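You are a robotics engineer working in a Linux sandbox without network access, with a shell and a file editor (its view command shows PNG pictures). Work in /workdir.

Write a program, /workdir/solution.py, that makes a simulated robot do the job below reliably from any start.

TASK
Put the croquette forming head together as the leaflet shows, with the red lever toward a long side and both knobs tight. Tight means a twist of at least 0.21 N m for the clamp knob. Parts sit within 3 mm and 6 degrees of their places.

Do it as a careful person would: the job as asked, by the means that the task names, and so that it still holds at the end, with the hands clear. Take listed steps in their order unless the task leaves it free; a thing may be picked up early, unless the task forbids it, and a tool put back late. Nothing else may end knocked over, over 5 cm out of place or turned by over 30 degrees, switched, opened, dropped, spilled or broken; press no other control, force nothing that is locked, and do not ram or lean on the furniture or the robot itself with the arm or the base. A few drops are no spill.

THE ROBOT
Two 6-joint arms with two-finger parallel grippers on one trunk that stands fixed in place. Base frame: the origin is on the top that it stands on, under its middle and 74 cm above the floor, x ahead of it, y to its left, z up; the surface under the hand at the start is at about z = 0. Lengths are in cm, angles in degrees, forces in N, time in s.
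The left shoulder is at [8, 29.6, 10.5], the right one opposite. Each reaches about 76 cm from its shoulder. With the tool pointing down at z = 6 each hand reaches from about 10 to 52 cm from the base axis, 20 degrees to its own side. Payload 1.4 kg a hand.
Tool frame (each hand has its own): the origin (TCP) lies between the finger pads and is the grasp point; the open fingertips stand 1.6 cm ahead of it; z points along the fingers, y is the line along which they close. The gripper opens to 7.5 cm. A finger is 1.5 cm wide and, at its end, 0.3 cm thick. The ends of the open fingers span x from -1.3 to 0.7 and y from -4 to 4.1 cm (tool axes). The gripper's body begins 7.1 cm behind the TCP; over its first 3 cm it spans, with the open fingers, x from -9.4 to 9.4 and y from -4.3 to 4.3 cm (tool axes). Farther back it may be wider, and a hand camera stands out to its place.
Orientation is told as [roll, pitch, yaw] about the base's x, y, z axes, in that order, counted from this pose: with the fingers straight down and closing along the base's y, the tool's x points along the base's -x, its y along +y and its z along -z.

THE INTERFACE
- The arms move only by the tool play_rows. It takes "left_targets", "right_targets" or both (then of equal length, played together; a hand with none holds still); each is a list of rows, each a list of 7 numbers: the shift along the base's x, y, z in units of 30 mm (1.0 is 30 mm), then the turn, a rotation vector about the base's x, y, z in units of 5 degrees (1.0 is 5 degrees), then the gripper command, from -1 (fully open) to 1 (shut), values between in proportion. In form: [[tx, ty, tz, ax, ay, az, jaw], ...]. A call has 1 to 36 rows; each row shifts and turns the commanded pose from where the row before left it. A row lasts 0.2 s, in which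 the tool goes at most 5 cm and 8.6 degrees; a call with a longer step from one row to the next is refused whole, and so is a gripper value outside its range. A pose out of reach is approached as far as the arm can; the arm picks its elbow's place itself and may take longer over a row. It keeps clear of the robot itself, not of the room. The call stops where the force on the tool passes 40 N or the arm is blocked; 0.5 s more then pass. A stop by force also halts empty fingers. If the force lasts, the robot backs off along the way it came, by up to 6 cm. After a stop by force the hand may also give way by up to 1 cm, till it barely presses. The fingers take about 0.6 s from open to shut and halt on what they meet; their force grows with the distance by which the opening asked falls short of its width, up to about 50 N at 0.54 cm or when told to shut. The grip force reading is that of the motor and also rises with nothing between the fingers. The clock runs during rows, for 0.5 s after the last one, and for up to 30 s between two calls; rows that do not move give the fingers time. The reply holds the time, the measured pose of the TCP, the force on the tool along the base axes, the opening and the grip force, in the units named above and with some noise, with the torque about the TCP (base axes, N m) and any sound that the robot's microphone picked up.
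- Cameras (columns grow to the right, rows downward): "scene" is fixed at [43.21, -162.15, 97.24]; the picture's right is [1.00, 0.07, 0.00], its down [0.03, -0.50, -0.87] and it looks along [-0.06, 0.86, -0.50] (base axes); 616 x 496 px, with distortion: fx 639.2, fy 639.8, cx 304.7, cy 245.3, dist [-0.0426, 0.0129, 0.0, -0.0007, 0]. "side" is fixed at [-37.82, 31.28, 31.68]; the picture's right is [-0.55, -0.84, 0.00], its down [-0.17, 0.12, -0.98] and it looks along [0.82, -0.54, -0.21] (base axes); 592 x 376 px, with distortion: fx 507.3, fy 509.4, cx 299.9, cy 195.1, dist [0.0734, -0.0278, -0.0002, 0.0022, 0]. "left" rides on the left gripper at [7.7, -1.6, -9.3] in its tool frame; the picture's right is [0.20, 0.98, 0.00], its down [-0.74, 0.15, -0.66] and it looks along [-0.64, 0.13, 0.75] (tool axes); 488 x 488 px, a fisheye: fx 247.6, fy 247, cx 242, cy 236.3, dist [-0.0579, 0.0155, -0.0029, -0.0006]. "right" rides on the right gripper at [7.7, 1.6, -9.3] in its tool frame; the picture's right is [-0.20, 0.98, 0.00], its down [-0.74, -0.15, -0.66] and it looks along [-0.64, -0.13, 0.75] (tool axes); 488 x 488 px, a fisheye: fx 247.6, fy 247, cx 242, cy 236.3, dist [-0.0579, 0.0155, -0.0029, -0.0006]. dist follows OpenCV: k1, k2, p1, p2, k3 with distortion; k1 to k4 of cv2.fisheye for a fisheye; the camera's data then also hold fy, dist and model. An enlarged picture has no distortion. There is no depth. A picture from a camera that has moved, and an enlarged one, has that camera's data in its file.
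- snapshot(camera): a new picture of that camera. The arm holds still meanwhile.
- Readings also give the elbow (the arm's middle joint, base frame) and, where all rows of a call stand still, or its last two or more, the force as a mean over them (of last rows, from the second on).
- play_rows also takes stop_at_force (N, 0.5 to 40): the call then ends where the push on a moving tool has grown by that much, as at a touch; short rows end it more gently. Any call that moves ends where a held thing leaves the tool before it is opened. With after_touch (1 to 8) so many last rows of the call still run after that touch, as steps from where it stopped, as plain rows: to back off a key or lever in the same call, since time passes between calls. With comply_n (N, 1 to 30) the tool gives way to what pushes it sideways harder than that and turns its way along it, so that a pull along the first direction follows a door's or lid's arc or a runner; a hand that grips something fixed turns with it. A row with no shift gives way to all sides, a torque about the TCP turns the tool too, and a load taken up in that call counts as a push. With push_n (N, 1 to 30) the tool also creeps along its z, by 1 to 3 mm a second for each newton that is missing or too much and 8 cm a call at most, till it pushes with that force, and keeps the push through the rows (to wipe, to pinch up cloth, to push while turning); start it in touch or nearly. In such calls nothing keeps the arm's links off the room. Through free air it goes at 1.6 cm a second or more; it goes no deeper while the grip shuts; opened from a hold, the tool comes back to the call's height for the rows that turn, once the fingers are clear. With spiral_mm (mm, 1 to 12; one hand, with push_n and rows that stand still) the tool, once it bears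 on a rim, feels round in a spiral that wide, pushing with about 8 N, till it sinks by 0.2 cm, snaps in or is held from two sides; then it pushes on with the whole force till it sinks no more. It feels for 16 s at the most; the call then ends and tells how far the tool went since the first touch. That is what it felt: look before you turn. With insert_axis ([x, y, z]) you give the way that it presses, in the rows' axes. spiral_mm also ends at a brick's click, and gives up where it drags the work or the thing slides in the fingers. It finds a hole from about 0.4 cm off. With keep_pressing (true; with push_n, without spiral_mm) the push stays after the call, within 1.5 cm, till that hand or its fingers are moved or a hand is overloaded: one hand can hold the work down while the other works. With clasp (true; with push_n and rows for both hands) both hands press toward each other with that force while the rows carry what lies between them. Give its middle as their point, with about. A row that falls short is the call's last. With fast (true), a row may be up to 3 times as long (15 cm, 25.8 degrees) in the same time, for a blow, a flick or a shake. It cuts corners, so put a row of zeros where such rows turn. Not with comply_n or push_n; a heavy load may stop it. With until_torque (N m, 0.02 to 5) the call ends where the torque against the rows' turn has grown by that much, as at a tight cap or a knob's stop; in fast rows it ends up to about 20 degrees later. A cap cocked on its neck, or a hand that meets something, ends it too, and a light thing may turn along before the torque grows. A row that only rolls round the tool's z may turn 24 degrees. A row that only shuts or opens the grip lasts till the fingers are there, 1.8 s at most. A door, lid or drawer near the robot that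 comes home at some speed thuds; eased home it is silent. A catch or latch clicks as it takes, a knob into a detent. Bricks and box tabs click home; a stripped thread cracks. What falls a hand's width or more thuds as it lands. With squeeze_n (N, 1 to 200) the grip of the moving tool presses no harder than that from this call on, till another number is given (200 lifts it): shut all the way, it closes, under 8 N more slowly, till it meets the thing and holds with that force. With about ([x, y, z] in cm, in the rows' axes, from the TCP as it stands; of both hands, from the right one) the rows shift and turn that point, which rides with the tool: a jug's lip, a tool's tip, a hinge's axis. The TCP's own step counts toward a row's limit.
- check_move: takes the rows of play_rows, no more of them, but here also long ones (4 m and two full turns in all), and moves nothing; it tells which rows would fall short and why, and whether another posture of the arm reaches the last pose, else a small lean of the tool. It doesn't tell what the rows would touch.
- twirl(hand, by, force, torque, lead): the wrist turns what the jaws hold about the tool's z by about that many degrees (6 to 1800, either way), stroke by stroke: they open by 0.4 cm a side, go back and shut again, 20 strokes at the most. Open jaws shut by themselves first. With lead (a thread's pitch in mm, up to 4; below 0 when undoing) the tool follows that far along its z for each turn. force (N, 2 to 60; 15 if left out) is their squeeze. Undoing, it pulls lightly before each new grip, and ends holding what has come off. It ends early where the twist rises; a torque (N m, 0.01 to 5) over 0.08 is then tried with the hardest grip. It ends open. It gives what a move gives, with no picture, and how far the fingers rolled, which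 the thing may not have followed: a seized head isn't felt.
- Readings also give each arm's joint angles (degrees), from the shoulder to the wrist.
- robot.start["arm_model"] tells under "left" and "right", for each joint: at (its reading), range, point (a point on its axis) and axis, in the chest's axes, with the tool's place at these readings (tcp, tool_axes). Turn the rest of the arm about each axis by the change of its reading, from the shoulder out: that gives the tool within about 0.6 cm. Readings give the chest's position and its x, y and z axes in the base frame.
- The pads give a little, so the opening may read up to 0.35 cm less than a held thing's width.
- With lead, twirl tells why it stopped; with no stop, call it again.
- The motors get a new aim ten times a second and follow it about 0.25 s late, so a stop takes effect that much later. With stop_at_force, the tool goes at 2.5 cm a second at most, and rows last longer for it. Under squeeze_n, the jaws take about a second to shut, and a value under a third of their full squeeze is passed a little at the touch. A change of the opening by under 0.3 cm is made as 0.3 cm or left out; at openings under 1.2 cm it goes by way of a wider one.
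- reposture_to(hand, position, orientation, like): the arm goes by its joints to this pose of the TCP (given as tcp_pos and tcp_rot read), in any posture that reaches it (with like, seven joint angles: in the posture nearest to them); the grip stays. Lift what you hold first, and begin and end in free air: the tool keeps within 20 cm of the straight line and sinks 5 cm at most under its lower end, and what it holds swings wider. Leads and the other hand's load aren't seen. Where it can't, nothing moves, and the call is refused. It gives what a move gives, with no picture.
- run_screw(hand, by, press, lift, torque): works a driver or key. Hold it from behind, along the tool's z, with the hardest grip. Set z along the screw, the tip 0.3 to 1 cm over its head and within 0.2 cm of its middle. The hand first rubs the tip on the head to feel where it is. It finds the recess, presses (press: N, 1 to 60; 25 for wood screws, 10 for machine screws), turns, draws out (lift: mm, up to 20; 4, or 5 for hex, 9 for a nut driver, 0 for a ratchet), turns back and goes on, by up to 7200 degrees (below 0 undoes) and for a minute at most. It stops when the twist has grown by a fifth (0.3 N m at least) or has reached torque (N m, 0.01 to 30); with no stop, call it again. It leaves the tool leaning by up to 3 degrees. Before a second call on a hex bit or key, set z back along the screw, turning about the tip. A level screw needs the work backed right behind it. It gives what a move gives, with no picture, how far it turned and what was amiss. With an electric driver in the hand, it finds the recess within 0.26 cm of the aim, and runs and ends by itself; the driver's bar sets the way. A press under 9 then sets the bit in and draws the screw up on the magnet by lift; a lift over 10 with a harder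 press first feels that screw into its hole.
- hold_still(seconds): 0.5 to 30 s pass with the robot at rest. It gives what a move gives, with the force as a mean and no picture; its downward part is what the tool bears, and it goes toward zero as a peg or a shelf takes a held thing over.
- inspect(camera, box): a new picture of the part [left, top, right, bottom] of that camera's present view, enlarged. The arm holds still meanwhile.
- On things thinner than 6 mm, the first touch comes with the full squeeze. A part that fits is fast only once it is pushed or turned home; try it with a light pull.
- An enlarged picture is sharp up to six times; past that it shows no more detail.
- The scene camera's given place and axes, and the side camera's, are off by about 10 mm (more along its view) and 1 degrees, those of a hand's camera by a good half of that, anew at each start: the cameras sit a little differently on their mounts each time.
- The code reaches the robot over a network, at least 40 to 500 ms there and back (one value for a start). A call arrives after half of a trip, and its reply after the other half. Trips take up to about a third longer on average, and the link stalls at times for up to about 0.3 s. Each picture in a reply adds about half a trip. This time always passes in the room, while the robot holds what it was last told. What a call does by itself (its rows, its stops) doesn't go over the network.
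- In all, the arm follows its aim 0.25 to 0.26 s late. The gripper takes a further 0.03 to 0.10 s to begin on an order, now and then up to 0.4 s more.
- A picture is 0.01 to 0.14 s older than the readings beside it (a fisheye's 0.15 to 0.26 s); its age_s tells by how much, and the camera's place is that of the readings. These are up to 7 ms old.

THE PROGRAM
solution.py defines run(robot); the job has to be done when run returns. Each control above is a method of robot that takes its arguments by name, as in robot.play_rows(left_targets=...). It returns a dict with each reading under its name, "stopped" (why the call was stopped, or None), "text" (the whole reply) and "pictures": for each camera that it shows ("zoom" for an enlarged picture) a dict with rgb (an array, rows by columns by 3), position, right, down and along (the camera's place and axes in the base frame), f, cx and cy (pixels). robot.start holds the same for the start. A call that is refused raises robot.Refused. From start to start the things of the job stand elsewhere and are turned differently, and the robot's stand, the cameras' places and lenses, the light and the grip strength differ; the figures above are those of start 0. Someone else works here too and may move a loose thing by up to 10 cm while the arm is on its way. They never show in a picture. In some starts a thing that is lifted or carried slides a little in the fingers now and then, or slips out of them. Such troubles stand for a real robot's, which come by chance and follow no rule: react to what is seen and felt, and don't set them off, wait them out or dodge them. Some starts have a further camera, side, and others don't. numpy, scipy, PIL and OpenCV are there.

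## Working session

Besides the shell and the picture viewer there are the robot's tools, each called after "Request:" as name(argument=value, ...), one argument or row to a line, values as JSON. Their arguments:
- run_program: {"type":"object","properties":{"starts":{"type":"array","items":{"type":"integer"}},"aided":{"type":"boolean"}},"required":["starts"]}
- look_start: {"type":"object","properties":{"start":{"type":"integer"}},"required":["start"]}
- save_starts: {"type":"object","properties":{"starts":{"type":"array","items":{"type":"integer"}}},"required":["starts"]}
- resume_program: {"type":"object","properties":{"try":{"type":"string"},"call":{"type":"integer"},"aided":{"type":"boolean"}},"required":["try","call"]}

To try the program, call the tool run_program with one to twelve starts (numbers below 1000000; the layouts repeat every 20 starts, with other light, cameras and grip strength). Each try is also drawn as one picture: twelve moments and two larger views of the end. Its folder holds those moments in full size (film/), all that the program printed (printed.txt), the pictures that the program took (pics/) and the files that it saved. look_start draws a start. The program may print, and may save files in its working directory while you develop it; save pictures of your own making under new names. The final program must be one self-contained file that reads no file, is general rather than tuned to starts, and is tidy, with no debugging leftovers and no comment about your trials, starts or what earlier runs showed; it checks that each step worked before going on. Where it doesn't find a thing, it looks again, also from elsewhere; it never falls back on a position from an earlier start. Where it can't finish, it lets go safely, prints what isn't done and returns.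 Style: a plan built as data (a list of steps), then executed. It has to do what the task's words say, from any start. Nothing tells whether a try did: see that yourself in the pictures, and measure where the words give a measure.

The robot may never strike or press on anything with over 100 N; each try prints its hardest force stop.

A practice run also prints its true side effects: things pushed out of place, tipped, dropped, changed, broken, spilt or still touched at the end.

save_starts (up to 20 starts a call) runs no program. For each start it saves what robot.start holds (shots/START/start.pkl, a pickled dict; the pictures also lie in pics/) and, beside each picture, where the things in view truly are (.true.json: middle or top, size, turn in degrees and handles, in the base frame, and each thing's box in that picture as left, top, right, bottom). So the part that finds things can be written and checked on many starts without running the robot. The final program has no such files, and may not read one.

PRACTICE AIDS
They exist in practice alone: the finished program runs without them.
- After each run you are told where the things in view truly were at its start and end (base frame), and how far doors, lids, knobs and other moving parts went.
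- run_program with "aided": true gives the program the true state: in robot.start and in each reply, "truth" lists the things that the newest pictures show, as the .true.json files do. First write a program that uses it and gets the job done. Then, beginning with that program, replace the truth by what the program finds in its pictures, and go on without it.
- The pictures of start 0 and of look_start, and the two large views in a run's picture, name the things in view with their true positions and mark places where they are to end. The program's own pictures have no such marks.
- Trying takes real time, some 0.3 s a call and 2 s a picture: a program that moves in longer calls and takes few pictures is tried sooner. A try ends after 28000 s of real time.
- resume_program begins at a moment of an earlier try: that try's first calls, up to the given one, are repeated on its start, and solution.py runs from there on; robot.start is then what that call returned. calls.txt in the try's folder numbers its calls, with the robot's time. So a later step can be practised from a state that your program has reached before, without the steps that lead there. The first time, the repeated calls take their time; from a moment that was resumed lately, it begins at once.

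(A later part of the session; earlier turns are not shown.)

Request:
run_program(
  starts=[48,67,57,63,58,53,55,56,52,54,59,46],
  aided=true,
)

```text
start 48: the program ran to its end; ended at 1679 s after 788 calls; force stops 0; side effects: none; picture: runs/025_start48/film.png
truly, at the start (base frame, cm): forming head plate middle [50.6, -18.7, 3.6], turned -42.0 degrees; iris jaw middle [17.2, -24.8, 1.5], turned 140.0 degrees; iris jaw middle [34.8, -9.6, 1.5], turned 39.0 degrees; iris jaw middle [25.0, -15.6, 1.5], turned -21.0 degrees; iris jaw middle [29.5, 13.4, 1.5], turned 167.0 degrees; iris jaw middle [44.5, -0.1, 1.5], turned 165.0 degrees; iris jaw middle [35.8, 4.0, 1.5], turned 114.0 degrees; drive ring middle [62.6, -31.8, 1.7], turned 141.0 degrees; bridge plate middle [39.9, -29.1, 0.5], turned -40.0 degrees; dough nozzle middle [51.1, -41.0, 1.7], turned 78.0 degrees; filling tube middle [20.7, -6.3, 2.2], turned 62.0 degrees; spacer sleeve middle [38.3, -47.2, 1.6], turned -98.0 degrees; spacer sleeve middle [51.2, -48.6, 1.6], turned -25.0 degrees; clamp knob middle [38.4, -39.1, 0.9], turned -1.0 degrees; clamp knob middle [74.1, -19.7, 0.9], turned 152.0 degrees; forming head leaflet middle [58.6, 10.2, 13.3], turned -44.0 degrees
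truly, at the end (base frame, cm): forming head plate middle [50.6, -18.7, 3.6], turned -42.0 degrees; iris jaw middle [50.2, -15.5, 3.1], turned 75.0 degrees; iris jaw middle [50.7, -21.8, 3.1], turned -98.0 degrees; iris jaw middle [47.9, -20.5, 3.1], turned -162.0 degrees; iris jaw middle [53.3, -20.1, 3.1], turned -40.0 degrees; iris jaw middle [53.1, -16.9, 3.1], turned 17.0 degrees; iris jaw middle [47.7, -17.4, 3.1], turned 137.0 degrees; drive ring middle [51.8, -17.0, 4.7], turned 141.0 degrees; bridge plate middle [50.5, -18.7, 5.3], turned -42.0 degrees; dough nozzle middle [50.5, -18.7, 6.6], turned 105.0 degrees; filling tube middle [50.4, -18.8, 7.5], turned 17.0 degrees; spacer sleeve middle [56.4, -23.9, 3.2], turned -63.0 degrees; spacer sleeve middle [44.8, -13.5, 3.2], turned 23.0 degrees; clamp knob middle [56.4, -23.9, 6.7], turned -6.0 degrees; clamp knob middle [44.8, -13.5, 6.7], turned -156.0 degrees
second knob on its stud: the fingers missed the knob
second knob on its stud: the knob is not in the hand as it should be
The forming head is put together.
calls 788 time 3144 cpu 119 MB 470

start 67: the program ran to its end; ended at 1820 s after 779 calls; force stops 0; side effects: none; picture: runs/025_start67/film.png
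truly, at the start (base frame, cm): forming head plate middle [46.5, -17.2, 3.6], turned -37.0 degrees; iris jaw middle [18.0, -33.2, 1.5], turned -95.0 degrees; iris jaw middle [22.6, -20.8, 1.5], turned -139.0 degrees; iris jaw middle [31.8, 10.6, 1.5], turned -103.0 degrees; iris jaw middle [30.3, -11.4, 1.5], turned -156.0 degrees; iris jaw middle [61.3, -11.6, 1.5], turned -135.0 degrees; iris jaw middle [40.0, -1.7, 1.5], turned -40.0 degrees; drive ring middle [62.9, -34.0, 1.7], turned -100.0 degrees; bridge plate middle [37.6, -29.9, 0.5], turned -44.0 degrees; dough nozzle middle [66.3, -16.4, 1.7], turned -114.0 degrees; filling tube middle [55.0, -4.4, 2.2], turned 3.0 degrees; spacer sleeve middle [36.4, -36.7, 1.6], turned 129.0 degrees; spacer sleeve middle [46.2, -41.8, 1.6], turned -120.0 degrees; clamp knob middle [30.9, -0.2, 0.9], turned -65.0 degrees; clamp knob middle [52.4, -43.5, 0.9], turned -62.0 degrees; forming head leaflet middle [58.4, 11.7, 13.3], turned -44.0 degrees
truly, at the end (base frame, cm): forming head plate middle [46.5, -17.2, 3.6], turned -37.0 degrees; iris jaw middle [48.9, -15.3, 3.1], turned 24.0 degrees; iris jaw middle [44.1, -19.3, 3.1], turned -157.0 degrees; iris jaw middle [49.4, -18.4, 3.1], turned -36.0 degrees; iris jaw middle [43.6, -16.2, 3.1], turned 142.0 degrees; iris jaw middle [46.0, -14.2, 3.1], turned 83.0 degrees; iris jaw middle [46.9, -20.4, 3.1], turned -95.0 degrees; drive ring middle [47.8, -15.7, 4.7], turned 142.0 degrees; bridge plate middle [46.5, -17.2, 5.3], turned -37.0 degrees; dough nozzle middle [46.6, -17.2, 6.6], turned -146.0 degrees; filling tube middle [46.6, -17.2, 7.5], turned -5.0 degrees; spacer sleeve middle [52.8, -21.9, 3.2], turned 153.0 degrees; spacer sleeve middle [40.3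, -12.5, 3.2], turned -83.0 degrees; clamp knob middle [52.7, -21.9, 6.7], turned -131.0 degrees; clamp knob middle [40.3, -12.5, 6.7], turned -43.0 degrees
The forming head is put together.
calls 779 time 3169 cpu 105 MB 462

start 57: the program ran to its end; ended at 1586 s after 625 calls; force stops 0; side effects: none; picture: runs/025_start57/film.png
truly, at the start (base frame, cm): forming head plate middle [42.2, -23.0, 3.6], turned -51.0 degrees; iris jaw middle [29.9, -47.2, 1.5], turned 11.0 degrees; iris jaw middle [17.6, -34.4, 1.5], turned -22.0 degrees; iris jaw middle [12.2, -17.5, 1.5], turned -114.0 degrees; iris jaw middle [24.0, -7.5, 1.5], turned -85.0 degrees; iris jaw middle [36.9, -2.1, 1.5], turned -29.0 degrees; iris jaw middle [29.1, 4.2, 1.5], turned 78.0 degrees; drive ring middle [63.2, -28.0, 1.7], turned -45.0 degrees; bridge plate middle [31.0, -29.5, 0.5], turned -48.0 degrees; dough nozzle middle [49.0, -8.9, 1.7], turned -138.0 degrees; filling tube middle [42.7, -7.0, 2.2], turned 33.0 degrees; spacer sleeve middle [39.9, -42.5, 1.6], turned 108.0 degrees; spacer sleeve middle [31.8, -39.7, 1.6], turned 43.0 degrees; clamp knob middle [20.3, 7.1, 0.9], turned -58.0 degrees; clamp knob middle [58.2, -15.1, 0.9], turned 44.0 degrees; forming head leaflet middle [53.7, 9.8, 13.3], turned -45.0 degrees
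truly, at the end (base frame, cm): forming head plate middle [42.1, -23.0, 3.6], turned -51.0 degrees; iris jaw middle [39.5, -21.2, 3.1], turned 129.0 degrees; iris jaw middle [42.3, -19.9, 3.1], turned 68.0 degrees; iris jaw middle [44.9, -21.6, 3.1], turned 9.0 degrees; iris jaw middle [39.3, -24.4, 3.1], turned -171.0 degrees; iris jaw middle [41.9, -26.2, 3.1], turned -110.0 degrees; iris jaw middle [44.7, -24.8, 3.1], turned -51.0 degrees; drive ring middle [43.8, -21.6, 4.7], turned 130.0 degrees; bridge plate middle [42.1, -23.0, 5.3], turned -51.0 degrees; dough nozzle middle [42.0, -23.0, 6.6], turned -155.0 degrees; filling tube middle [42.0, -23.0, 7.5], turned 12.0 degrees; spacer sleeve middle [37.3, -16.9, 3.2], turned 152.0 degrees; spacer sleeve middle [47.1, -29.1, 3.2], turned 65.0 degrees; clamp knob middle [47.1, -29.1, 6.7], turned -156.0 degrees; clamp knob middle [37.2, -17.0, 6.7], turned 38.0 degrees
The forming head is put together.
calls 625 time 2851 cpu 81 MB 451

start 63: the program ran to its end; ended at 1427 s after 643 calls; force stops 0; side effects: none; picture: runs/025_start63/film.png
truly, at the start (base frame, cm): forming head plate middle [46.1, -14.4, 3.6], turned -117.0 degrees; iris jaw middle [41.5, 8.2, 1.5], turned -30.0 degrees; iris jaw middle [30.3, -9.6, 1.5], turned 81.0 degrees; iris jaw middle [16.9, 11.4, 1.5], turned -27.0 degrees; iris jaw middle [17.4, -2.9, 1.5], turned -142.0 degrees; iris jaw middle [34.1, 2.5, 1.5], turned 74.0 degrees; iris jaw middle [28.4, 10.5, 1.5], turned -120.0 degrees; drive ring middle [54.6, -32.4, 1.7], turned -35.0 degrees; bridge plate middle [26.0, -34.9, 0.5], turned -56.0 degrees; dough nozzle middle [43.8, -41.7, 1.7], turned 77.0 degrees; filling tube middle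 [15.2, -10.5, 2.2], turned 80.0 degrees; spacer sleeve middle [51.6, -0.4, 1.6], turned -73.0 degrees; spacer sleeve middle [32.0, -26.6, 1.6], turned -62.0 degrees; clamp knob middle [32.1, 16.1, 0.9], turned 51.0 degrees; clamp knob middle [60.8, -18.4, 0.9], turned 67.0 degrees; forming head leaflet middle [53.7, 16.9, 13.3], turned -45.0 degrees
truly, at the end (base frame, cm): forming head plate middle [46.1, -14.3, 3.6], turned -118.0 degrees; iris jaw middle [48.4, -16.4, 3.1], turned -56.0 degrees; iris jaw middle [49.0, -13.3, 3.1], turned 3.0 degrees; iris jaw middle [45.4, -17.4, 3.1], turned -116.0 degrees; iris jaw middle [43.7, -12.3, 3.1], turned 122.0 degrees; iris jaw middle [46.6, -11.2, 3.1], turned 60.0 degrees; iris jaw middle [43.1, -15.4, 3.1], turned -178.0 degrees; drive ring middle [47.9, -15.3, 4.7], turned 63.0 degrees; bridge plate middle [46.0, -14.4, 5.3], turned 62.0 degrees; dough nozzle middle [46.0, -14.4, 6.6], turned 118.0 degrees; filling tube middle [46.0, -14.5, 7.5], turned 38.0 degrees; spacer sleeve middle [49.7, -7.4, 3.2], turned -75.0 degrees; spacer sleeve middle [42.5, -21.3, 3.2], turned -56.0 degrees; clamp knob middle [42.5, -21.2, 6.7], turned -21.0 degrees; clamp knob middle [49.7, -7.4, 6.7], turned 47.0 degrees
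filling tube in the nozzle: the arm stopped (stopped in row 4 (right hand): the held thing left the tool; the commanded pose is now the measured one)
The forming head is put together.
calls 643 time 2801 cpu 81 MB 467

start 58: the program ran to its end; ended at 1825 s after 683 calls; force stops 0; side effects: none; picture: runs/025_start58/film.png
truly, at the start (base frame, cm): forming head plate middle [39.4, -22.4, 3.6], turned -45.0 degrees; iris jaw middle [20.9, -36.0, 1.5], turned 29.0 degrees; iris jaw middle [35.3, -4.3, 1.5], turned 69.0 degrees; iris jaw middle [10.8, -18.4, 1.5], turned -8.0 degrees; iris jaw middle [23.1, -10.7, 1.5], turned -110.0 degrees; iris jaw middle [11.0, -3.3, 1.5], turned 38.0 degrees; iris jaw middle [30.1, 7.5, 1.5], turned 103.0 degrees; drive ring middle [57.7, -32.3, 1.7], turned -134.0 degrees; bridge plate middle [29.4, -29.1, 0.5], turned -44.0 degrees; dough nozzle middle [62.2, -22.7, 1.7], turned 141.0 degrees; filling tube middle [68.7, -18.5, 2.2], turned -7.0 degrees; spacer sleeve middle [45.8, -33.6, 1.6], turned -23.0 degrees; spacer sleeve middle [49.5, -41.5, 1.6], turned 76.0 degrees; clamp knob middle [46.2, -2.4, 0.9], turned -40.0 degrees; clamp knob middle [51.0, -18.9, 0.9], turned -24.0 degrees; forming head leaflet middle [53.8, 9.8, 13.3], turned -45.0 degrees
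truly, at the end (base frame, cm): forming head plate middle [39.3, -22.5, 3.6], turned -45.0 degrees; iris jaw middle [36.6, -21.0, 3.1], turned 136.0 degrees; iris jaw middle [42.1, -24.0, 3.1], turned -45.0 degrees; iris jaw middle [42.0, -20.8, 3.1], turned 15.0 degrees; iris jaw middle [36.7, -24.2, 3.1], turned -166.0 degrees; iris jaw middle [39.5, -25.6, 3.1], turned -105.0 degrees; iris jaw middle [39.2, -19.3, 3.1], turned 75.0 degrees; drive ring middle [37.8, -24.0, 4.7], turned -44.0 degrees; bridge plate middle [39.3, -22.5, 5.3], turned -45.0 degrees; dough nozzle middle [39.3, -22.5, 6.6], turned 146.0 degrees; filling tube middle [39.3, -22.6, 7.5], turned -7.0 degrees; spacer sleeve middle [33.8, -17.0, 3.2], turned 12.0 degrees; spacer sleeve middle [44.9, -27.9, 3.2], turned 96.0 degrees; clamp knob middle [33.8, -17.0, 6.7], turned -80.0 degrees; clamp knob middle [44.9, -27.9, 6.7], turned -65.0 degrees
nozzle in the bridge: something has been moved
The forming head is put together.
calls 683 time 3028 cpu 89 MB 467

start 53: the program ran to its end; ended at 1581 s after 679 calls; force stops 0; side effects: none; picture: runs/025_start53/film.png
truly, at the start (base frame, cm): forming head plate middle [39.8, -14.0, 3.6], turned -48.0 degrees; iris jaw middle [14.8, 3.9, 1.5], turned -151.0 degrees; iris jaw middle [9.0, -7.9, 1.5], turned 54.0 degrees; iris jaw middle [26.7, -1.3, 1.5], turned 72.0 degrees; iris jaw middle [35.9, 4.7, 1.5], turned -52.0 degrees; iris jaw middle [52.0, -6.6, 1.5], turned 122.0 degrees; iris jaw middle [29.1, 15.9, 1.5], turned -75.0 degrees; drive ring middle [58.9, -20.5, 1.7], turned -40.0 degrees; bridge plate middle [25.4, -30.2, 0.5], turned -26.0 degrees; dough nozzle middle [47.4, -32.9, 1.7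], turned -33.0 degrees; filling tube middle [15.6, 15.8, 2.2], turned 165.0 degrees; spacer sleeve middle [31.6, -45.4, 1.6], turned -66.0 degrees; spacer sleeve middle [53.1, -30.3, 1.6], turned 110.0 degrees; clamp knob middle [49.3, 0.3, 0.9], turned 43.0 degrees; clamp knob middle [43.8, 2.6, 0.9], turned 112.0 degrees; forming head leaflet middle [54.3, 16.5, 13.3], turned -45.0 degrees
truly, at the end (base frame, cm): forming head plate middle [39.7, -14.0, 3.6], turned -48.0 degrees; iris jaw middle [37.0, -12.4, 3.1], turned 132.0 degrees; iris jaw middle [42.4, -12.6, 3.1], turned 13.0 degrees; iris jaw middle [42.3, -15.7, 3.1], turned -47.0 degrees; iris jaw middle [39.6, -17.2, 3.1], turned -107.0 degrees; iris jaw middle [39.7, -10.9, 3.1], turned 72.0 degrees; iris jaw middle [36.9, -15.6, 3.1], turned -167.0 degrees; drive ring middle [41.3, -12.6, 4.7], turned 133.0 degrees; bridge plate middle [39.7, -14.1, 5.3], turned -48.0 degrees; dough nozzle middle [39.7, -14.0, 6.6], turned -1.0 degrees; filling tube middle [39.6, -14.0, 7.5], turned 112.0 degrees; spacer sleeve middle [34.5, -8.3, 3.2], turned -4.0 degrees; spacer sleeve middle [45.0, -19.8, 3.2], turned 119.0 degrees; clamp knob middle [34.5, -8.3, 6.7], turned 19.0 degrees; clamp knob middle [45.0, -19.8, 6.7], turned 63.0 degrees
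filling tube in the nozzle: no tube was found
The forming head is put together.
calls 679 time 2779 cpu 91 MB 468

start 55: the program ran to its end; ended at 1760 s after 823 calls; force stops 0; side effects: none; picture: runs/025_start55/film.png
truly, at the start (base frame, cm): forming head plate middle [43.6, -24.4, 3.6], turned -40.0 degrees; iris jaw middle [26.4, -42.5, 1.5], turned -179.0 degrees; iris jaw middle [14.4, -2.0, 1.5], turned 19.0 degrees; iris jaw middle [25.8, -23.5, 1.5], turned -139.0 degrees; iris jaw middle [14.1, -25.0, 1.5], turned 54.0 degrees; iris jaw middle [39.2, -3.4, 1.5], turned -169.0 degrees; iris jaw middle [28.7, -15.1, 1.5], turned -148.0 degrees; drive ring middle [58.3, -35.4, 1.7], turned 135.0 degrees; bridge plate middle [36.6, -34.2, 0.5], turned -45.0 degrees; dough nozzle middle [47.3, -9.8, 1.7], turned -25.0 degrees; filling tube middle [25.2, -8.4, 2.2], turned -133.0 degrees; spacer sleeve middle [53.9, -20.7, 1.6], turned -21.0 degrees; spacer sleeve middle [68.1, -38.1, 1.6], turned -116.0 degrees; clamp knob middle [50.5, -15.8, 0.9], turned -22.0 degrees; clamp knob middle [45.1, -44.8, 0.9], turned -153.0 degrees; forming head leaflet middle [54.0, 8.1, 13.3], turned -44.0 degrees
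truly, at the end (base frame, cm): forming head plate middle [37.5, -27.6, 3.6], turned -1.0 degrees; iris jaw middle [36.8, -30.6, 3.1], turned -122.0 degrees; iris jaw middle [39.8, -29.8, 3.1], turned -61.0 degrees; iris jaw middle [40.5, -26.7, 3.1], turned -3.0 degrees; iris jaw middle [35.2, -25.4, 3.1], turned 115.0 degrees; iris jaw middle [38.2, -24.6, 3.1], turned 56.0 degrees; iris jaw middle [34.5, -28.5, 3.1], turned 177.0 degrees; drive ring middle [37.5, -25.3, 4.7], turned 180.0 degrees; bridge plate middle [37.4, -27.7, 5.3], turned -1.0 degrees; dough nozzle middle [37.4, -27.7, 6.6], turned -59.0 degrees; filling tube middle [37.4, -27.7, 7.5], turned -174.0 degrees; spacer sleeve middle [45.3, -27.7, 3.2], turned 11.0 degrees; spacer sleeve middle [29.7, -27.6, 3.2], turned -52.0 degrees; clamp knob middle [29.7, -27.5, 6.7], turned -88.0 degrees; clamp knob middle [45.3, -27.7, 6.7], turned -116.0 degrees
jaw 5 on its pin: something has been moved
bridge on the studs: the bridge does not sit right
bridge on the studs: the bridge does not sit right
second knob on its stud: the base plate is not where it was
The forming head is put together.
calls 823 time 3102 cpu 104 MB 471

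start 56: the program ran to its end; ended at 1659 s after 697 calls; force stops 0; side effects: none; picture: runs/025_start56/film.png
truly, at the start (base frame, cm): forming head plate middle [40.2, -13.9, 3.6], turned -56.0 degrees; iris jaw middle [22.9, 20.8, 1.5], turned 160.0 degrees; iris jaw middle [12.4, -4.1, 1.5], turned -13.0 degrees; iris jaw middle [20.3, 0.6, 1.5], turned 136.0 degrees; iris jaw middle [9.5, 4.8, 1.5], turned -46.0 degrees; iris jaw middle [36.4, 9.6, 1.5], turned -3.0 degrees; iris jaw middle [23.3, 9.3, 1.5], turned -138.0 degrees; drive ring middle [55.1, -26.9, 1.7], turned 138.0 degrees; bridge plate middle [34.9, -37.1, 0.5], turned -17.0 degrees; dough nozzle middle [60.7, -10.2, 1.7], turned -95.0 degrees; filling tube middle [47.8, 2.1, 2.2], turned 97.0 degrees; spacer sleeve middle [24.5, -18.5, 1.6], turned 46.0 degrees; spacer sleeve middle [65.2, -5.5, 1.6], turned 10.0 degrees; clamp knob middle [19.1, -9.3, 0.9], turned 110.0 degrees; clamp knob middle [19.2, -23.5, 0.9], turned 50.0 degrees; forming head leaflet middle [50.6, 20.1, 13.3], turned -46.0 degrees
truly, at the end (base frame, cm): forming head plate middle [40.2, -13.9, 3.6], turned -56.0 degrees; iris jaw middle [40.7, -10.8, 3.1], turned 64.0 degrees; iris jaw middle [39.7, -17.0, 3.1], turned -116.0 degrees; iris jaw middle [37.8, -11.9, 3.1], turned 124.0 degrees; iris jaw middle [43.1, -12.8, 3.1], turned 5.0 degrees; iris jaw middle [42.6, -15.9, 3.1], turned -55.0 degrees; iris jaw middle [37.3, -15.0, 3.1], turned -177.0 degrees; drive ring middle [42.0, -12.8, 4.7], turned 124.0 degrees; bridge plate middle [40.2, -13.9, 5.3], turned -56.0 degrees; dough nozzle middle [40.2, -14.0, 6.6], turned -92.0 degrees; filling tube middle [40.1, -14.0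, 7.5], turned 85.0 degrees; spacer sleeve middle [44.6, -20.3, 3.2], turned 30.0 degrees; spacer sleeve middle [35.8, -7.4, 3.2], turned 19.0 degrees; clamp knob middle [44.6, -20.3, 6.7], turned 41.0 degrees; clamp knob middle [35.8, -7.4, 6.7], turned 79.0 degrees
jaw 6 on its pin: something has been moved
second sleeve on its stud: something has been moved
nozzle in the bridge: something has been moved
The forming head is put together.
calls 697 time 2850 cpu 96 MB 468

start 52: the program ran to its end; ended at 1485 s after 652 calls; force stops 0; side effects: none; picture: runs/025_start52/film.png
truly, at the start (base frame, cm): forming head plate middle [41.8, -20.0, 3.6], turned -45.0 degrees; iris jaw middle [30.3, 1.9, 1.5], turned 44.0 degrees; iris jaw middle [25.0, -12.2, 1.5], turned 91.0 degrees; iris jaw middle [20.7, -19.0, 1.5], turned -142.0 degrees; iris jaw middle [41.1, -3.2, 1.5], turned -35.0 degrees; iris jaw middle [15.1, -6.9, 1.5], turned 177.0 degrees; iris jaw middle [17.7, 7.3, 1.5], turned -16.0 degrees; drive ring middle [52.1, -36.0, 1.7], turned 119.0 degrees; bridge plate middle [23.9, -34.6, 0.5], turned 64.0 degrees; dough nozzle middle [64.4, -15.8, 1.7], turned -82.0 degrees; filling tube middle [7.3, -4.1, 2.2], turned 38.0 degrees; spacer sleeve middle [34.1, -38.3, 1.6], turned -156.0 degrees; spacer sleeve middle [27.3, -42.8, 1.6], turned -140.0 degrees; clamp knob middle [47.3, -7.9, 0.9], turned 46.0 degrees; clamp knob middle [56.4, -14.1, 0.9], turned -155.0 degrees; forming head leaflet middle [48.5, 13.3, 13.3], turned -48.0 degrees
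truly, at the end (base frame, cm): forming head plate middle [41.7, -20.0, 3.6], turned -45.0 degrees; iris jaw middle [44.3, -18.4, 3.1], turned 16.0 degrees; iris jaw middle [41.6, -16.9, 3.1], turned 75.0 degrees; iris jaw middle [41.8, -23.1, 3.1], turned -103.0 degrees; iris jaw middle [44.4, -21.5, 3.1], turned -44.0 degrees; iris jaw middle [38.9, -18.5, 3.1], turned 135.0 degrees; iris jaw middle [39.0, -21.7, 3.1], turned -165.0 degrees; drive ring middle [43.1, -18.6, 4.7], turned 135.0 degrees; bridge plate middle [41.7, -20.0, 5.3], turned -45.0 degrees; dough nozzle middle [41.8, -19.9, 6.6], turned -87.0 degrees; filling tube middle [41.8, -19.9, 7.5], turned 109.0 degrees; spacer sleeve middle [36.2, -14.5, 3.2], turned -116.0 degrees; spacer sleeve middle [47.3, -25.5, 3.2], turned -112.0 degrees; clamp knob middle [36.2, -14.5, 6.7], turned 22.0 degrees; clamp knob middle [47.3, -25.4, 6.7], turned 165.0 degrees
The forming head is put together.
calls 652 time 2560 cpu 85 MB 451

start 54: the program ran to its end; ended at 2399 s after 930 calls; force stops 0; side effects: none; picture: runs/025_start54/film.png
truly, at the start (base frame, cm): forming head plate middle [40.7, -14.0, 3.6], turned -48.0 degrees; iris jaw middle [10.0, -7.3, 1.5], turned -150.0 degrees; iris jaw middle [40.8, 7.5, 1.5], turned -17.0 degrees; iris jaw middle [16.2, -23.0, 1.5], turned -10.0 degrees; iris jaw middle [31.3, 10.6, 1.5], turned 46.0 degrees; iris jaw middle [28.4, -3.4, 1.5], turned 170.0 degrees; iris jaw middle [14.1, 2.3, 1.5], turned 153.0 degrees; drive ring middle [57.7, -22.8, 1.7], turned 142.0 degrees; bridge plate middle [27.5, -36.1, 0.5], turned -20.0 degrees; dough nozzle middle [61.8, -8.7, 1.7], turned -143.0 degrees; filling tube middle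 [28.0, 17.8, 2.2], turned 114.0 degrees; spacer sleeve middle [44.0, -29.1, 1.6], turned 2.0 degrees; spacer sleeve middle [26.1, -15.8, 1.6], turned 151.0 degrees; clamp knob middle [47.9, -0.3, 0.9], turned 114.0 degrees; clamp knob middle [52.5, -5.3, 0.9], turned 30.0 degrees; forming head leaflet middle [53.0, 18.2, 13.3], turned -45.0 degrees
truly, at the end (base frame, cm): forming head plate middle [40.7, -14.0, 3.6], turned -48.0 degrees; iris jaw middle [37.9, -15.5, 3.1], turned -169.0 degrees; iris jaw middle [43.3, -15.6, 3.1], turned -47.0 degrees; iris jaw middle [40.5, -17.2, 3.1], turned -107.0 degrees; iris jaw middle [43.3, -12.5, 3.1], turned 13.0 degrees; iris jaw middle [37.9, -12.4, 3.1], turned 131.0 degrees; iris jaw middle [40.6, -10.8, 3.1], turned 71.0 degrees; drive ring middle [42.1, -12.4, 4.7], turned 135.0 degrees; bridge plate middle [40.7, -14.0, 5.3], turned -48.0 degrees; dough nozzle middle [40.7, -14.0, 6.6], turned -151.0 degrees; filling tube middle [31.7, 12.2, 1.1], turned 60.0 degrees; spacer sleeve middle [35.4, -8.2, 3.2], turned 31.0 degrees; spacer sleeve middle [46.0, -19.7, 3.2], turned 137.0 degrees; clamp knob middle [45.9, -19.8, 6.7], turned 66.0 degrees; clamp knob middle [35.4, -8.2, 6.7], turned 16.0 degrees
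nozzle in the bridge: something has been moved
filling tube in the nozzle: the arm stopped (stopped in row 10 (right hand): the held thing left the tool; the commanded pose is now the measured one)
filling tube in the nozzle: the fingers missed the tube
filling tube in the nozzle: no tube was found
filling tube in the nozzle: no tube was found
filling tube in the nozzle: the fingers missed the tube
filling tube in the nozzle: no tube was found
filling tube in the nozzle: no tube was found
Not done: filling tube in the nozzle
calls 930 time 3492 cpu 133 MB 466

start 59: the program ran to its end; ended at 1524 s after 634 calls; force stops 0; side effects: none; picture: runs/025_start59/film.png
truly, at the start (base frame, cm): forming head plate middle [39.6, -13.5, 3.6], turned -49.0 degrees; iris jaw middle [22.5, -27.3, 1.5], turned -159.0 degrees; iris jaw middle [43.6, 5.2, 1.5], turned 81.0 degrees; iris jaw middle [13.6, -6.3, 1.5], turned -161.0 degrees; iris jaw middle [31.6, 0.6, 1.5], turned 40.0 degrees; iris jaw middle [18.4, 8.6, 1.5], turned 82.0 degrees; iris jaw middle [27.5, 18.1, 1.5], turned 153.0 degrees; drive ring middle [55.3, -25.9, 1.7], turned 134.0 degrees; bridge plate middle [29.7, -33.3, 0.5], turned -131.0 degrees; dough nozzle middle [61.2, -9.1, 1.7], turned -47.0 degrees; filling tube middle [31.0, -20.8, 2.2], turned -77.0 degrees; spacer sleeve middle [39.6, -41.1, 1.6], turned -10.0 degrees; spacer sleeve middle [51.6, -8.5, 1.6], turned -145.0 degrees; clamp knob middle [54.3, -13.0, 0.9], turned -106.0 degrees; clamp knob middle [30.9, -42.7, 0.9], turned -171.0 degrees; forming head leaflet middle [51.6, 19.5, 13.3], turned -45.0 degrees
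truly, at the end (base frame, cm): forming head plate middle [39.6, -13.5, 3.6], turned -49.0 degrees; iris jaw middle [36.8, -15.0, 3.1], turned -169.0 degrees; iris jaw middle [42.4, -12.1, 3.1], turned 11.0 degrees; iris jaw middle [37.0, -11.8, 3.1], turned 131.0 degrees; iris jaw middle [39.4, -16.7, 3.1], turned -108.0 degrees; iris jaw middle [42.2, -15.2, 3.1], turned -49.0 degrees; iris jaw middle [39.7, -10.4, 3.1], turned 71.0 degrees; drive ring middle [41.2, -12.2, 4.7], turned 131.0 degrees; bridge plate middle [39.6, -13.5, 5.3], turned 131.0 degrees; dough nozzle middle [39.5, -13.6, 6.6], turned -44.0 degrees; filling tube middle [39.5, -13.6, 7.5], turned -66.0 degrees; spacer sleeve middle [44.8, -19.4, 3.2], turned 6.0 degrees; spacer sleeve middle [34.5, -7.6, 3.2], turned -130.0 degrees; clamp knob middle [34.5, -7.6, 6.7], turned -104.0 degrees; clamp knob middle [44.7, -19.4, 6.7], turned -155.0 degrees
The forming head is put together.
calls 634 time 2814 cpu 89 MB 479

start 46: the program ran to its end; ended at 1525 s after 651 calls; force stops 0; side effects: none; picture: runs/025_start46/film.png
truly, at the start (base frame, cm): forming head plate middle [40.4, -12.4, 3.6], turned -40.0 degrees; iris jaw middle [12.2, 2.5, 1.5], turned 91.0 degrees; iris jaw middle [23.9, -18.6, 1.5], turned 144.0 degrees; iris jaw middle [20.8, 12.0, 1.5], turned -67.0 degrees; iris jaw middle [27.5, -0.6, 1.5], turned 24.0 degrees; iris jaw middle [49.6, -4.7, 1.5], turned 48.0 degrees; iris jaw middle [32.8, 12.6, 1.5], turned -152.0 degrees; drive ring middle [55.0, -28.1, 1.7], turned -112.0 degrees; bridge plate middle [24.8, -32.0, 0.5], turned 32.0 degrees; dough nozzle middle [34.0, -36.3, 1.7], turned 19.0 degrees; filling tube middle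 [43.3, 4.6, 2.2], turned -135.0 degrees; spacer sleeve middle [37.6, -26.5, 1.6], turned -47.0 degrees; spacer sleeve middle [49.1, -38.9, 1.6], turned -97.0 degrees; clamp knob middle [62.3, -8.4, 0.9], turned -105.0 degrees; clamp knob middle [18.0, -10.2, 0.9], turned 127.0 degrees; forming head leaflet middle [52.2, 16.5, 13.3], turned -45.0 degrees
truly, at the end (base frame, cm): forming head plate middle [40.4, -12.4, 3.6], turned -40.0 degrees; iris jaw middle [43.2, -13.6, 3.1], turned -39.0 degrees; iris jaw middle [37.4, -11.1, 3.1], turned 139.0 degrees; iris jaw middle [37.8, -14.3, 3.1], turned -160.0 degrees; iris jaw middle [40.7, -15.5, 3.1], turned -99.0 degrees; iris jaw middle [42.8, -10.5, 3.1], turned 20.0 degrees; iris jaw middle [40.0, -9.3, 3.1], turned 79.0 degrees; drive ring middle [38.9, -14.0, 4.7], turned -40.0 degrees; bridge plate middle [40.3, -12.3, 5.3], turned -40.0 degrees; dough nozzle middle [40.3, -12.3, 6.6], turned 58.0 degrees; filling tube middle [40.2, -12.4, 7.5], turned -149.0 degrees; spacer sleeve middle [46.4, -17.4, 3.2], turned -62.0 degrees; spacer sleeve middle [34.5, -7.3, 3.2], turned -41.0 degrees; clamp knob middle [34.4, -7.3, 6.7], turned -146.0 degrees; clamp knob middle [46.3, -17.4, 6.7], turned 61.0 degrees
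The forming head is put together.
calls 651 time 2692 cpu 92 MB 458
```

```bash
cd /workdir/runs; for s in 54 63; do echo "== $s"; n=$(grep -n "held thing left" 025_start$s/log.txt | head -1 | cut -d: -f1); sed -n $((n-16)),$((n+22))p 025_start$s/log.txt | cut -c1-190; done
```

```text
== 54
 604 2855   insert
 604 2855   level [-0.06 -0.03  0.22 -0.01  0.22 -0.  ] [ 1.1 -0.2  0.2]
 605 2860   level [-0.06 -0.02  0.09 -0.01  0.21  0.  ] [2.3 0.6 3. ]
 607 2865   check
 608 2866    fit v178 plate share 0.60 n 700 [ 0.03  0.03  0.   -0.46 -0.21 -0.01]
 608 2866    fit v178 nozzle share 0.83 n 336 [-0.11 -0.    0.12  0.03  1.47  0.08]
 608 2866 STEP 15 filling tube in the nozzle 
 608 2867   pick tube cost 0.8 az/r [63.35 53.46] q [64. 46. 59. 52. 89.  2.] lean 26
 612 2874    fit v180 tube share 0.67 n 242 [ 0.06 -0.18  0.49  0.34 -0.01  0.07]
 613 2877    settle [-0.01 -0.07 -0.07 -0.07 -0.04  0.07] [0.3 1.  0.3] q [63. 46. 55. 57. 89.  1.] cmd-q [ 0.1 -0.  -0.  -0.2  0.1  0.7]
 614 2878    fit v181 tube share 0.66 n 245 [ 0.06 -0.03  0.07 -0.09  0.13  0.07]
 616 2881    lower [ 0.01  0.1   0.08  0.2  -0.26 -0.1 ] [1.8 1.7 1.1]
 620 2887    fit v182 tube share 0.69 n 189 [-0.02  0.   -0.03 -0.09 -0.08  0.63]
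 620 2887    fit v182 tube share 0.69 n 189 [-0.02  0.   -0.03 -0.06 -0.08  0.43]
 620 2887    fit v182 tube share 0.69 n 189 [-0.02  0.   -0.03 -0.06 -0.08  0.43]
 620 2887   picked w 2.27 hold vs plan [-0.07 -0.07 -0.05 -0.01  0.44 -0.26]
 621 2890 TEXT ['stopped in row 10 (right hand): the held thing left the tool; the commanded pose is now the measured one']
 621 2890 STOPPED stopped in row 10 (right hand): the held thing left the tool; the commanded pose is now th [35.56, 6.08, 11.77] w 0.0
 621 2890 TROUBLE filling tube in the nozzle: the arm stopped (stopped in row 10 (right hand): the held thing left the tool; the commanded pose is now the measured one)
 621 2890 STEP 15 filling tube in the nozzle AGAIN
 622 2891   FORGET tube [29.44 16.37  3.97]
 627 2899 REPLATE [0.06 0.07 0.   0.   0.   0.13]
 627 2899 SEARCH [36.93  6.62 12.49]
 633 2913   part tube [51.94 -9.54] 0
 633 2913 SEARCHED []
 633 2914   pick tube cost 1.3 az/r [24.02 50.29] q [ 26.  50.  51.  70. 103.  48.] lean 20
 636 2921    fit v188 tube share 0.68 n 59 [-1.52 -1.21 -0.43  0.17  0.11  0.01]
 637 2925    settle [ 0.06 -0.02  0.11  0.03 -0.   -0.02] [0.1 0.3 0.1] q [ 25.  44.  57.  69. 102.  47.] cmd-q [ 0.1 -0.2  0.5 -0.3  0.   0. ]
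 639 2928    lower [ 0.   -0.   -0.06  0.03 -0.   -0.02] [0.7 0.7 0.6]
 642 2941   FORGET tube [ 50.42 -10.75  -0.43]
 642 2941 TROUBLE filling tube in the nozzle: the fingers missed the tube
 642 2941 STEP 15 filling tube in the nozzle AGAIN
 647 2948 REPLATE [-0.   -0.08  0.    0.    0.   -0.06]
 647 2948 SEARCH [ 49.96 -10.51   7.26]
 677 3007 SEARCHED ['tube']
 677 3007 SEARCH [ 42.36 -14.57   0.  ]
 709 3067 SEARCHED ['tube']
 709 3067 TROUBLE filling tube in the nozzle: no tube was found
 709 3067 STEP 15 filling tube in the nozzle AGAIN
== 63
 588 2673    fit v170 bridge share 0.68 n 462 [-0.02  0.02  0.04  0.01  0.01  0.05]
 588 2673   MISS 0.070 [-0.05 -0.01 -0.29 -0.03  0.13  0.  ]
 588 2673   level [-0.05 -0.01  1.01 -0.03  0.13 -0.  ] [ 0.8 -0.1  0. ]
 589 2675   level [-0.08 -0.03  0.23 -0.03  0.13 -0.  ] [ 1.2  1.  -0.2]
 589 2675   insert
 589 2675   level [-0.08 -0.03  0.23 -0.03  0.13 -0.  ] [ 1.2  1.  -0.2]
 590 2679   level [-0.06 -0.04  0.1  -0.18 -0.03 -0.02] [2.2 0.2 2.8]
 592 2683   check
 593 2684    fit v171 plate share 0.60 n 700 [-0.03  0.01  0.05 -0.42 -0.67 -0.09]
 593 2684    fit v171 nozzle share 0.83 n 349 [-0.17  0.01  0.13  0.98  1.66  0.04]
 593 2684 STEP 15 filling tube in the nozzle 
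 593 2685   pick tube cost 0.6 az/r [66.99 21.74] q [ 67. -15. 134.  44.  92.  -1.] lean 14
 597 2692    fit v173 tube share 0.68 n 237 [-0.11  0.4   0.42  0.29  0.86 -0.12]
 598 2694    settle [-0.02 -0.    0.18  0.39 -0.31 -0.15] [ 0.  -0.5  0.7] q [ 67. -16. 129.  50.  91.  -0.] cmd-q [-0.4 -0.2  0.4 -0.2  0.1  0. ]
 599 2695    fit v174 tube share 0.66 n 239 [ 0.   -0.04  0.14  1.03 -0.69 -0.01]
 601 2698    lower [-0.07 -0.02  0.06 -0.02  0.02 -0.05] [ 0.3 -0.5 -0.4]
 604 2702 TEXT ['stopped in row 4 (right hand): the held thing left the tool; the commanded pose is now the measured one']
 604 2702 STOPPED stopped in row 4 (right hand): the held thing left the tool; the commanded pose is now the [14.87, -10.24, 9.41] w 0.0
 604 2702 TROUBLE filling tube in the nozzle: the arm stopped (stopped in row 4 (right hand): the held thing left the tool; the commanded pose is now the measured one)
 604 2702 STEP 15 filling tube in the nozzle AGAIN
 605 2703   FORGET tube [14.41 -9.62  0.56]
 610 2713 REPLATE [-0.25  0.07  0.    0.    0.    0.04]
 610 2713 SEARCH [ 13.99 -10.67   9.52]
 614 2721   part tube [ 14.19 -10.4 ] 0
 614 2721 SEARCHED []
 614 2722   pick tube cost 0.5 az/r [67.34 21.23] q [ 67. -16. 135.  44.  92.  -0.] lean 14
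 617 2727    fit v179 tube share 0.69 n 236 [ 0.08  0.48  0.43  0.33  0.83 -0.09]
 618 2729    settle [-0.03 -0.02  0.21  0.01  0.18 -0.16] [-0.1  0.4  0.6] q [ 67. -16. 129.  51.  91.  -0.] cmd-q [ 0.1  0.1  0.4 -0.6  0.2 -0.1]
 619 2730    fit v180 tube share 0.68 n 238 [-0.   -0.07  0.13  0.98 -0.63 -0.04]
 621 2733    lower [-0.05  0.03  0.07  0.25  0.1   0.05] [-0.7 -0.6  0.9]
 625 2738    fit v181 tube share 0.65 n 180 [-0.09  0.01  0.04 -0.13  0.53  0.41]
 625 2738    fit v181 tube share 0.67 n 180 [-0.04  0.01  0.01 -0.1  -0.08  0.32]
 625 2738    fit v181 tube share 0.67 n 180 [-0.04  0.01  0.01 -0.1  -0.08  0.32]
 625 2738   picked w 2.26 hold vs plan [-0.02  0.03 -0.07  0.01  0.29 -0.37]
 627 2745    fit v182 tube share 0.76 n 180 [-0.07 -0.01  0.04  0.06  1.08  0.03]
 627 2746    fit v182 plate share 0.63 n 700 [ 0.16 -0.12  0.09 -0.22 -0.78 -0.15]
 627 2746    fit v182 nozzle share 0.79 n 214 [-0.02 -0.07  0.01  0.    0.01 -0.  ]
 628 2751    settle [-0.08 -0.01 -0.39 -0.29  0.65  0.28] [0.9 0.2 0.1] q [22. 29. 65. 68. 91. -4.] cmd-q [ 0.  -0.5  0.2 -0.5  0.1  0.2]
 629 2752    fit v183 tube share 0.78 n 180 [-0.01 -0.    0.02 -0.01  0.03  0.06]
```

```bash
cd /workdir/runs; n=$(grep -n "STEP 9" 025_start55/log.txt | head -1 | cut -d: -f1); sed -n $n,$((n+130))p 025_start55/log.txt | grep -v "plate share 0.[5-9]" | cut -c1-170
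```

```text
 368  914 STEP 9 bridge on the studs 
 368  914   pick bridge cost 0.7 az/r [-8.61 30.39] q [-11.  14. 114.  45.  93.  32.] lean 7
 372  920    fit v131 bridge share 0.85 n 700 [-0.08 -0.12  0.11 -0.05  0.04  0.08]
 373  923    settle [-0.01 -0.06  0.12 -0.11 -0.22  0.1 ] [-0.5  0.   0.2] q [-11.  12. 111.  50.  93.  32.] cmd-q [ 0.1  0.5 -0.5  0.2 -0.3  0.1]
 374  924    fit v132 bridge share 0.84 n 700 [ 0.05 -0.06  0.02 -0.13 -0.02  0.15]
 376  927    lower [ 0.02 -0.08 -0.02  0.07 -0.41 -0.  ] [ 0.7 -0.1  2.7]
 380  933    fit v133 bridge share 0.82 n 651 [ 0.02  0.02  0.02  0.01 -0.01 -0.06]
 380  933    fit v133 bridge share 0.82 n 653 [ 0.02  0.02  0.02 -0.1  -0.01 -0.05]
 380  933    fit v133 bridge share 0.82 n 651 [ 0.02  0.02  0.02  0.01 -0.01 -0.06]
 380  933   picked w 5.54 hold vs plan [ 0.06 -0.02  0.02  0.01 -0.14  0.09]
 382  939    fit v134 bridge share 0.81 n 665 [ 0.   -0.01 -0.   -0.13  0.03  0.04]
 383  945    settle [-0.19 -0.01 -0.35 -0.15  0.63 -0.01] [1.9 0.8 0.1] q [ 6. 25. 82. 68. 94. 44.] cmd-q [-0.1  0.2 -1.1  0.3 -0.4 -0.1]
 384  946    fit v135 bridge share 0.81 n 664 [ 0.    0.   -0.    0.07 -0.06 -0.01]
 384  946   MISS 0.211 [ 0.19  0.08 -0.41  0.52 -0.15  0.09]
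 385  956    settle [-0.07 -0.01 -0.38 -0.01  0.49 -0.09] [ 1.3  0.  -1.9] q [ 6. 25. 81. 68. 94. 44.] cmd-q [-0.  -0.  -1.3  0.5 -0.3 -0.1]
 386  957    fit v136 bridge share 0.81 n 664 [-0.    0.    0.    0.03 -0.07  0.  ]
 386  957   MISS 0.101 [ 0.02  0.09 -0.41  0.44 -0.4  -0.08]
 387  964    settle [-0.06 -0.06 -0.03  0.04  0.25  0.05] [-0.7  0.4 -1.8] q [ 6. 25. 81. 68. 94. 44.] cmd-q [ 0.1  0.  -1.1  0.2 -0.3  0. ]
 388  966    fit v137 bridge share 0.81 n 665 [ 0.   -0.   -0.   -0.02 -0.01  0.  ]
 388  966   MISS 0.074 [ 0.07  0.02 -0.02  0.06 -0.22  0.1 ]
 388  966   level [ 0.07  0.02  2.86  0.06 -0.22  0.1 ] [-0.7  0.4 -1.8]
 389  968   level [ 0.1  -0.03  1.86 -0.15 -0.03  0.13] [-0.1  0.2 -1.4]
 389  968   insert
 389  968   level [ 0.1  -0.03  1.86 -0.15 -0.03  0.13] [-0.1  0.2 -1.4]
 390  973   level [ 0.06 -0.02  0.81 -0.45  0.26  0.07] [1.5 0.4 5.1]
 391  984   level [ 0.12 -0.06  0.8  -1.06  0.43  0.24] [-1.2 -1.1  2.2]
 392  990   level [ 0.11 -0.07  0.79 -1.06  0.43  0.24] [0.7 1.5 4. ]
 393 1002   level [ 0.11 -0.07  0.79 -0.97  0.63  0.24] [-1.9  0.6  2.5]
 394 1009   level [ 0.12 -0.07  0.78 -1.07  0.73  0.25] [ 1.2 -0.1  5.4]
 395 1021   level [ 0.1  -0.06  0.8  -1.07  0.63  0.15] [-2.1 -0.5  2.7]
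 396 1027   level [ 0.11 -0.08  0.77 -1.07  0.63  0.15] [ 0.8 -1.1  7.3]
 397 1039   level [ 0.1  -0.09  0.46 -0.76  0.44  0.21] [-3.  -0.8 -0.4]
 399 1044   check
 400 1045    fit v138 bridge share 0.78 n 648 [ 0.12 -0.08  0.46 -1.24 -2.78  0.62]
 400 1045 TROUBLE bridge on the studs: the bridge does not sit right
 400 1045 STEP 9 bridge on the studs AGAIN
 405 1053 REPLATE [ 0.13 -0.16  0.    0.    0.    0.35]
 405 1053 SEARCH [ 42.87 -24.51   8.73]
 411 1062 SEARCHED []
 411 1062   pick bridge cost 0.6 az/r [ 8.35 37.55] q [ 4. 26. 84. 64. 91. 42.] lean 7
 414 1066    fit v144 bridge share 0.78 n 697 [ 0.07 -0.07 -0.08  0.37  0.11  0.11]
 415 1069    settle [ 0.03  0.04  0.44  0.25 -0.78 -0.04] [0.3 0.6 0.2] q [ 5. 25. 80. 68. 91. 42.] cmd-q [ 0.   0.8 -1.2  0.4 -0.1 -0. ]
 416 1070    fit v145 bridge share 0.80 n 657 [-0.02  0.02  0.07 -0.38 -0.24 -0.15]
 418 1072    lower [ 0.03  0.06  0.   -0.09 -0.44  0.01] [-0.6 -0.3  0.6]
 422 1084    fit v146 bridge share 0.81 n 653 [-0.07  0.03  0.24  0.46 -1.34  0.39]
 422 1084    fit v146 bridge share 0.81 n 653 [-0.07  0.03  0.24  0.38 -1.34  0.4 ]
 422 1084    fit v146 bridge share 0.81 n 653 [-0.07  0.03  0.24  0.38 -1.34  0.4 ]
 422 1084   picked w 5.54 hold vs plan [-0.07 -0.01  0.05  0.44  0.85 -0.57]
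 424 1089    fit v147 bridge share 0.81 n 667 [ 0.    0.   -0.    0.2   0.06 -0.01]
 425 1094    settle [-0.09  0.03 -0.32 -0.24  0.41 -0.16] [ 1.1  0.3 -0.4] q [ 6. 25. 82. 68. 93. 43.] cmd-q [-0.1  0.3 -1.5  0.6 -0.4 -0.3]
 426 1095    fit v148 bridge share 0.81 n 656 [ 0.    0.   -0.    0.05  0.   -0.02]
 426 1096   MISS 0.140 [ 0.14  0.01 -0.33  0.48 -0.18 -0.08]
 427 1099    settle [-0.08 -0.02  0.    0.01  0.13 -0.04] [ 1.2 -0.7 -2. ] q [ 5. 24. 81. 68. 93. 43.] cmd-q [-0.   0.4 -1.5  0.4 -0.3 -0.2]
 428 1100    fit v149 bridge share 0.81 n 657 [-0.    0.    0.    0.04  0.01  0.  ]
 428 1100   MISS 0.094 [ 0.02  0.08 -0.02  0.2  -0.14 -0.07]
 429 1104    settle [-0.11  0.   -0.22 -0.12  0.16  0.13] [ 1.1  0.  -0.6] q [ 5. 24. 82. 67. 93. 43.] cmd-q [-0.1  0.5 -2.   0.8 -0.4 -0.1]
 430 1105    fit v150 bridge share 0.81 n 656 [-0.   -0.    0.    0.01 -0.    0.  ]
 430 1105   MISS 0.142 [ 0.12  0.06 -0.19  0.1  -0.02  0.12]
 431 1110    settle [ 0.07  0.01  0.08  0.1  -0.04  0.14] [ 1.9  0.  -0.2] q [ 5. 24. 81. 68. 93. 43.] cmd-q [-0.1  0.3 -1.4  0.5 -0.3  0. ]
 432 1111    fit v151 bridge share 0.81 n 657 [-0.    0.   -0.    0.01 -0.01 -0.  ]
 432 1111   MISS 0.099 [-0.07 -0.05  0.09 -0.04  0.    0.13]
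 432 1111   level [-0.07 -0.05  2.97 -0.04  0.    0.13] [ 1.9  0.  -0.2]
 433 1117   level [0.01 0.13 1.87 0.16 0.   0.41] [ 1.  -0.7 -0.3]
 433 1117   insert
 433 1117   level [0.01 0.13 1.87 0.16 0.   0.41] [ 1.  -0.7 -0.3]
 434 1126   level [ 0.03  0.09  1.72 -1.09  0.93  0.46] [ 2.3 -0.2  9. ]
 435 1136   level [ 0.04  0.09  1.77 -0.67  0.55  0.5 ] [ 0.2 -0.4  3.9]
 436 1142   level [ 0.04  0.09  1.72 -1.08  0.83  0.45] [ 0.9 -0.3  9.1]
 437 1152   level [-0.03  0.17  1.75 -0.87  0.64  0.33] [-0.3 -0.2  3.8]
 438 1158   level [ 0.03  0.12  1.7  -1.09  0.93  0.46] [ 0.6 -1.1  8.3]
 439 1169   level [ 0.05  0.13  1.74 -1.06  0.42  0.54] [-2.  -0.9  2.8]
 440 1180   level [ 0.04  0.11  1.7  -1.06  0.42  0.54] [ 1.6 -0.3 10. ]
 441 1191   level [ 0.05  0.12  1.75 -0.76  0.34  0.51] [ 0.5 -0.4  4.3]
 443 1195   check
 444 1196    fit v152 bridge share 0.48 n 674 [ 0.02  0.29  0.93  3.32  5.73 -1.05]
 444 1196    fit v152 bridge share 0.78 n 700 [ 0.05  0.1   1.66 -9.57  5.58 -1.57]
 444 1197    fit v152 bridge share 0.78 n 700 [ 0.05  0.1   1.31 -9.54  5.56 -1.57]
 444 1197    fit v152 bridge share 0.69 n 699 [-0.07  0.15  0.82 -7.96  6.12 -1.24]
 444 1197    fit v152 bridge share 0.80 n 675 [ 0.05  0.11  0.61 -9.68  5.59 -1.56]
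 444 1197    fit v152 bridge share 0.81 n 700 [ 0.05  0.12  0.26 -9.54  5.55 -1.62]
 444 1198    fit v152 bridge share 0.81 n 700 [ 0.05  0.12 -0.09 -9.54  5.52 -1.63]
 444 1198    fit v152 bridge share 0.80 n 700 [ 0.05  0.13 -0.44 -9.6   5.53 -1.62]
 444 1198    fit v152 bridge share 0.81 n 700 [ 0.05  0.13 -0.78 -9.68  5.58 -1.58]
 444 1198 TROUBLE bridge on the studs: the bridge does not sit right
 444 1198 STEP 9 bridge on the studs AGAIN
 449 1206 REPLATE [ 0.12 -0.21  0.    0.    0.    0.39]
 449 1206 SEARCH [ 42.87 -24.52   9.89]
 455 1215 SEARCHED []
 455 1215   pick bridge cost 0.6 az/r [ 8.1 37.4] q [ 4. 13. 99. 50. 91. 44.] lean 7
 458 1219    fit v158 bridge share 0.82 n 683 [-0.01 -0.08  0.01  0.29  0.05  0.1 ]
 459 1222    settle [ 0.1  -0.07  0.45  0.2  -0.89 -0.08] [1.1 0.9 0.7] q [ 4. 13. 95. 54. 91. 44.] cmd-q [ 0.1  1.  -1.3  0.5 -0.1  0. ]
 460 1223    fit v159 bridge share 0.80 n 661 [-0.04  0.06 -0.04 -0.27  0.07 -0.1 ]
 461 1225    settle [ 0.03  0.05  0.26 -0.06 -0.18 -0.09] [-0.5  0.   1.6] q [ 4. 13. 96. 54. 91. 45.] cmd-q [-0.1  0.9 -0.9  0.1 -0.3 -0.2]
 462 1226    fit v160 bridge share 0.80 n 669 [-0.02 -0.    0.02 -0.03  0.01  0.01]
 464 1228    lower [ 0.06  0.03  0.   -0.07 -0.15 -0.2 ] [-0.1  0.2  0.2]
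 468 1239    fit v161 bridge share 0.81 n 656 [-0.03  0.02 -0.01 -0.19  0.05 -0.11]
 468 1239    fit v161 bridge share 0.81 n 656 [-0.03  0.02 -0.01 -0.24  0.05 -0.1 ]
 468 1239    fit v161 bridge share 0.81 n 656 [-0.03  0.02 -0.01 -0.19  0.05 -0.11]
 468 1239   picked w 5.54 hold vs plan [-0.02 -0.02  0.2  -0.18 -0.18  0.01]
 470 1243    fit v162 bridge share 0.81 n 668 [ 0.   -0.   -0.01 -0.18  0.1   0.07]
 471 1249    settle [-0.08 -0.07 -0.43 -0.15  0.69  0.14] [ 1.1  0.6 -0.7] q [ 6. 25. 82. 67. 94. 44.] cmd-q [ 0.   0.3 -1.6  0.5 -0.3  0.1]
 472 1250    fit v163 bridge share 0.82 n 666 [ 0.    0.    0.    0.12  0.06 -0.04]
 472 1251   MISS 0.163 [ 0.07  0.11 -0.42  0.51 -0.37  0.27]
 473 1258    settle [-0.11 -0.08 -0.25 -0.13  0.47 -0.02] [ 0.   0.8 -1.6] q [ 6. 25. 82. 68. 94. 44.] cmd-q [ 0.1  0.3 -1.7  0.5 -0.4  0.1]
 474 1259    fit v164 bridge share 0.82 n 665 [ 0.    0.   -0.    0.03  0.01 -0.  ]
```

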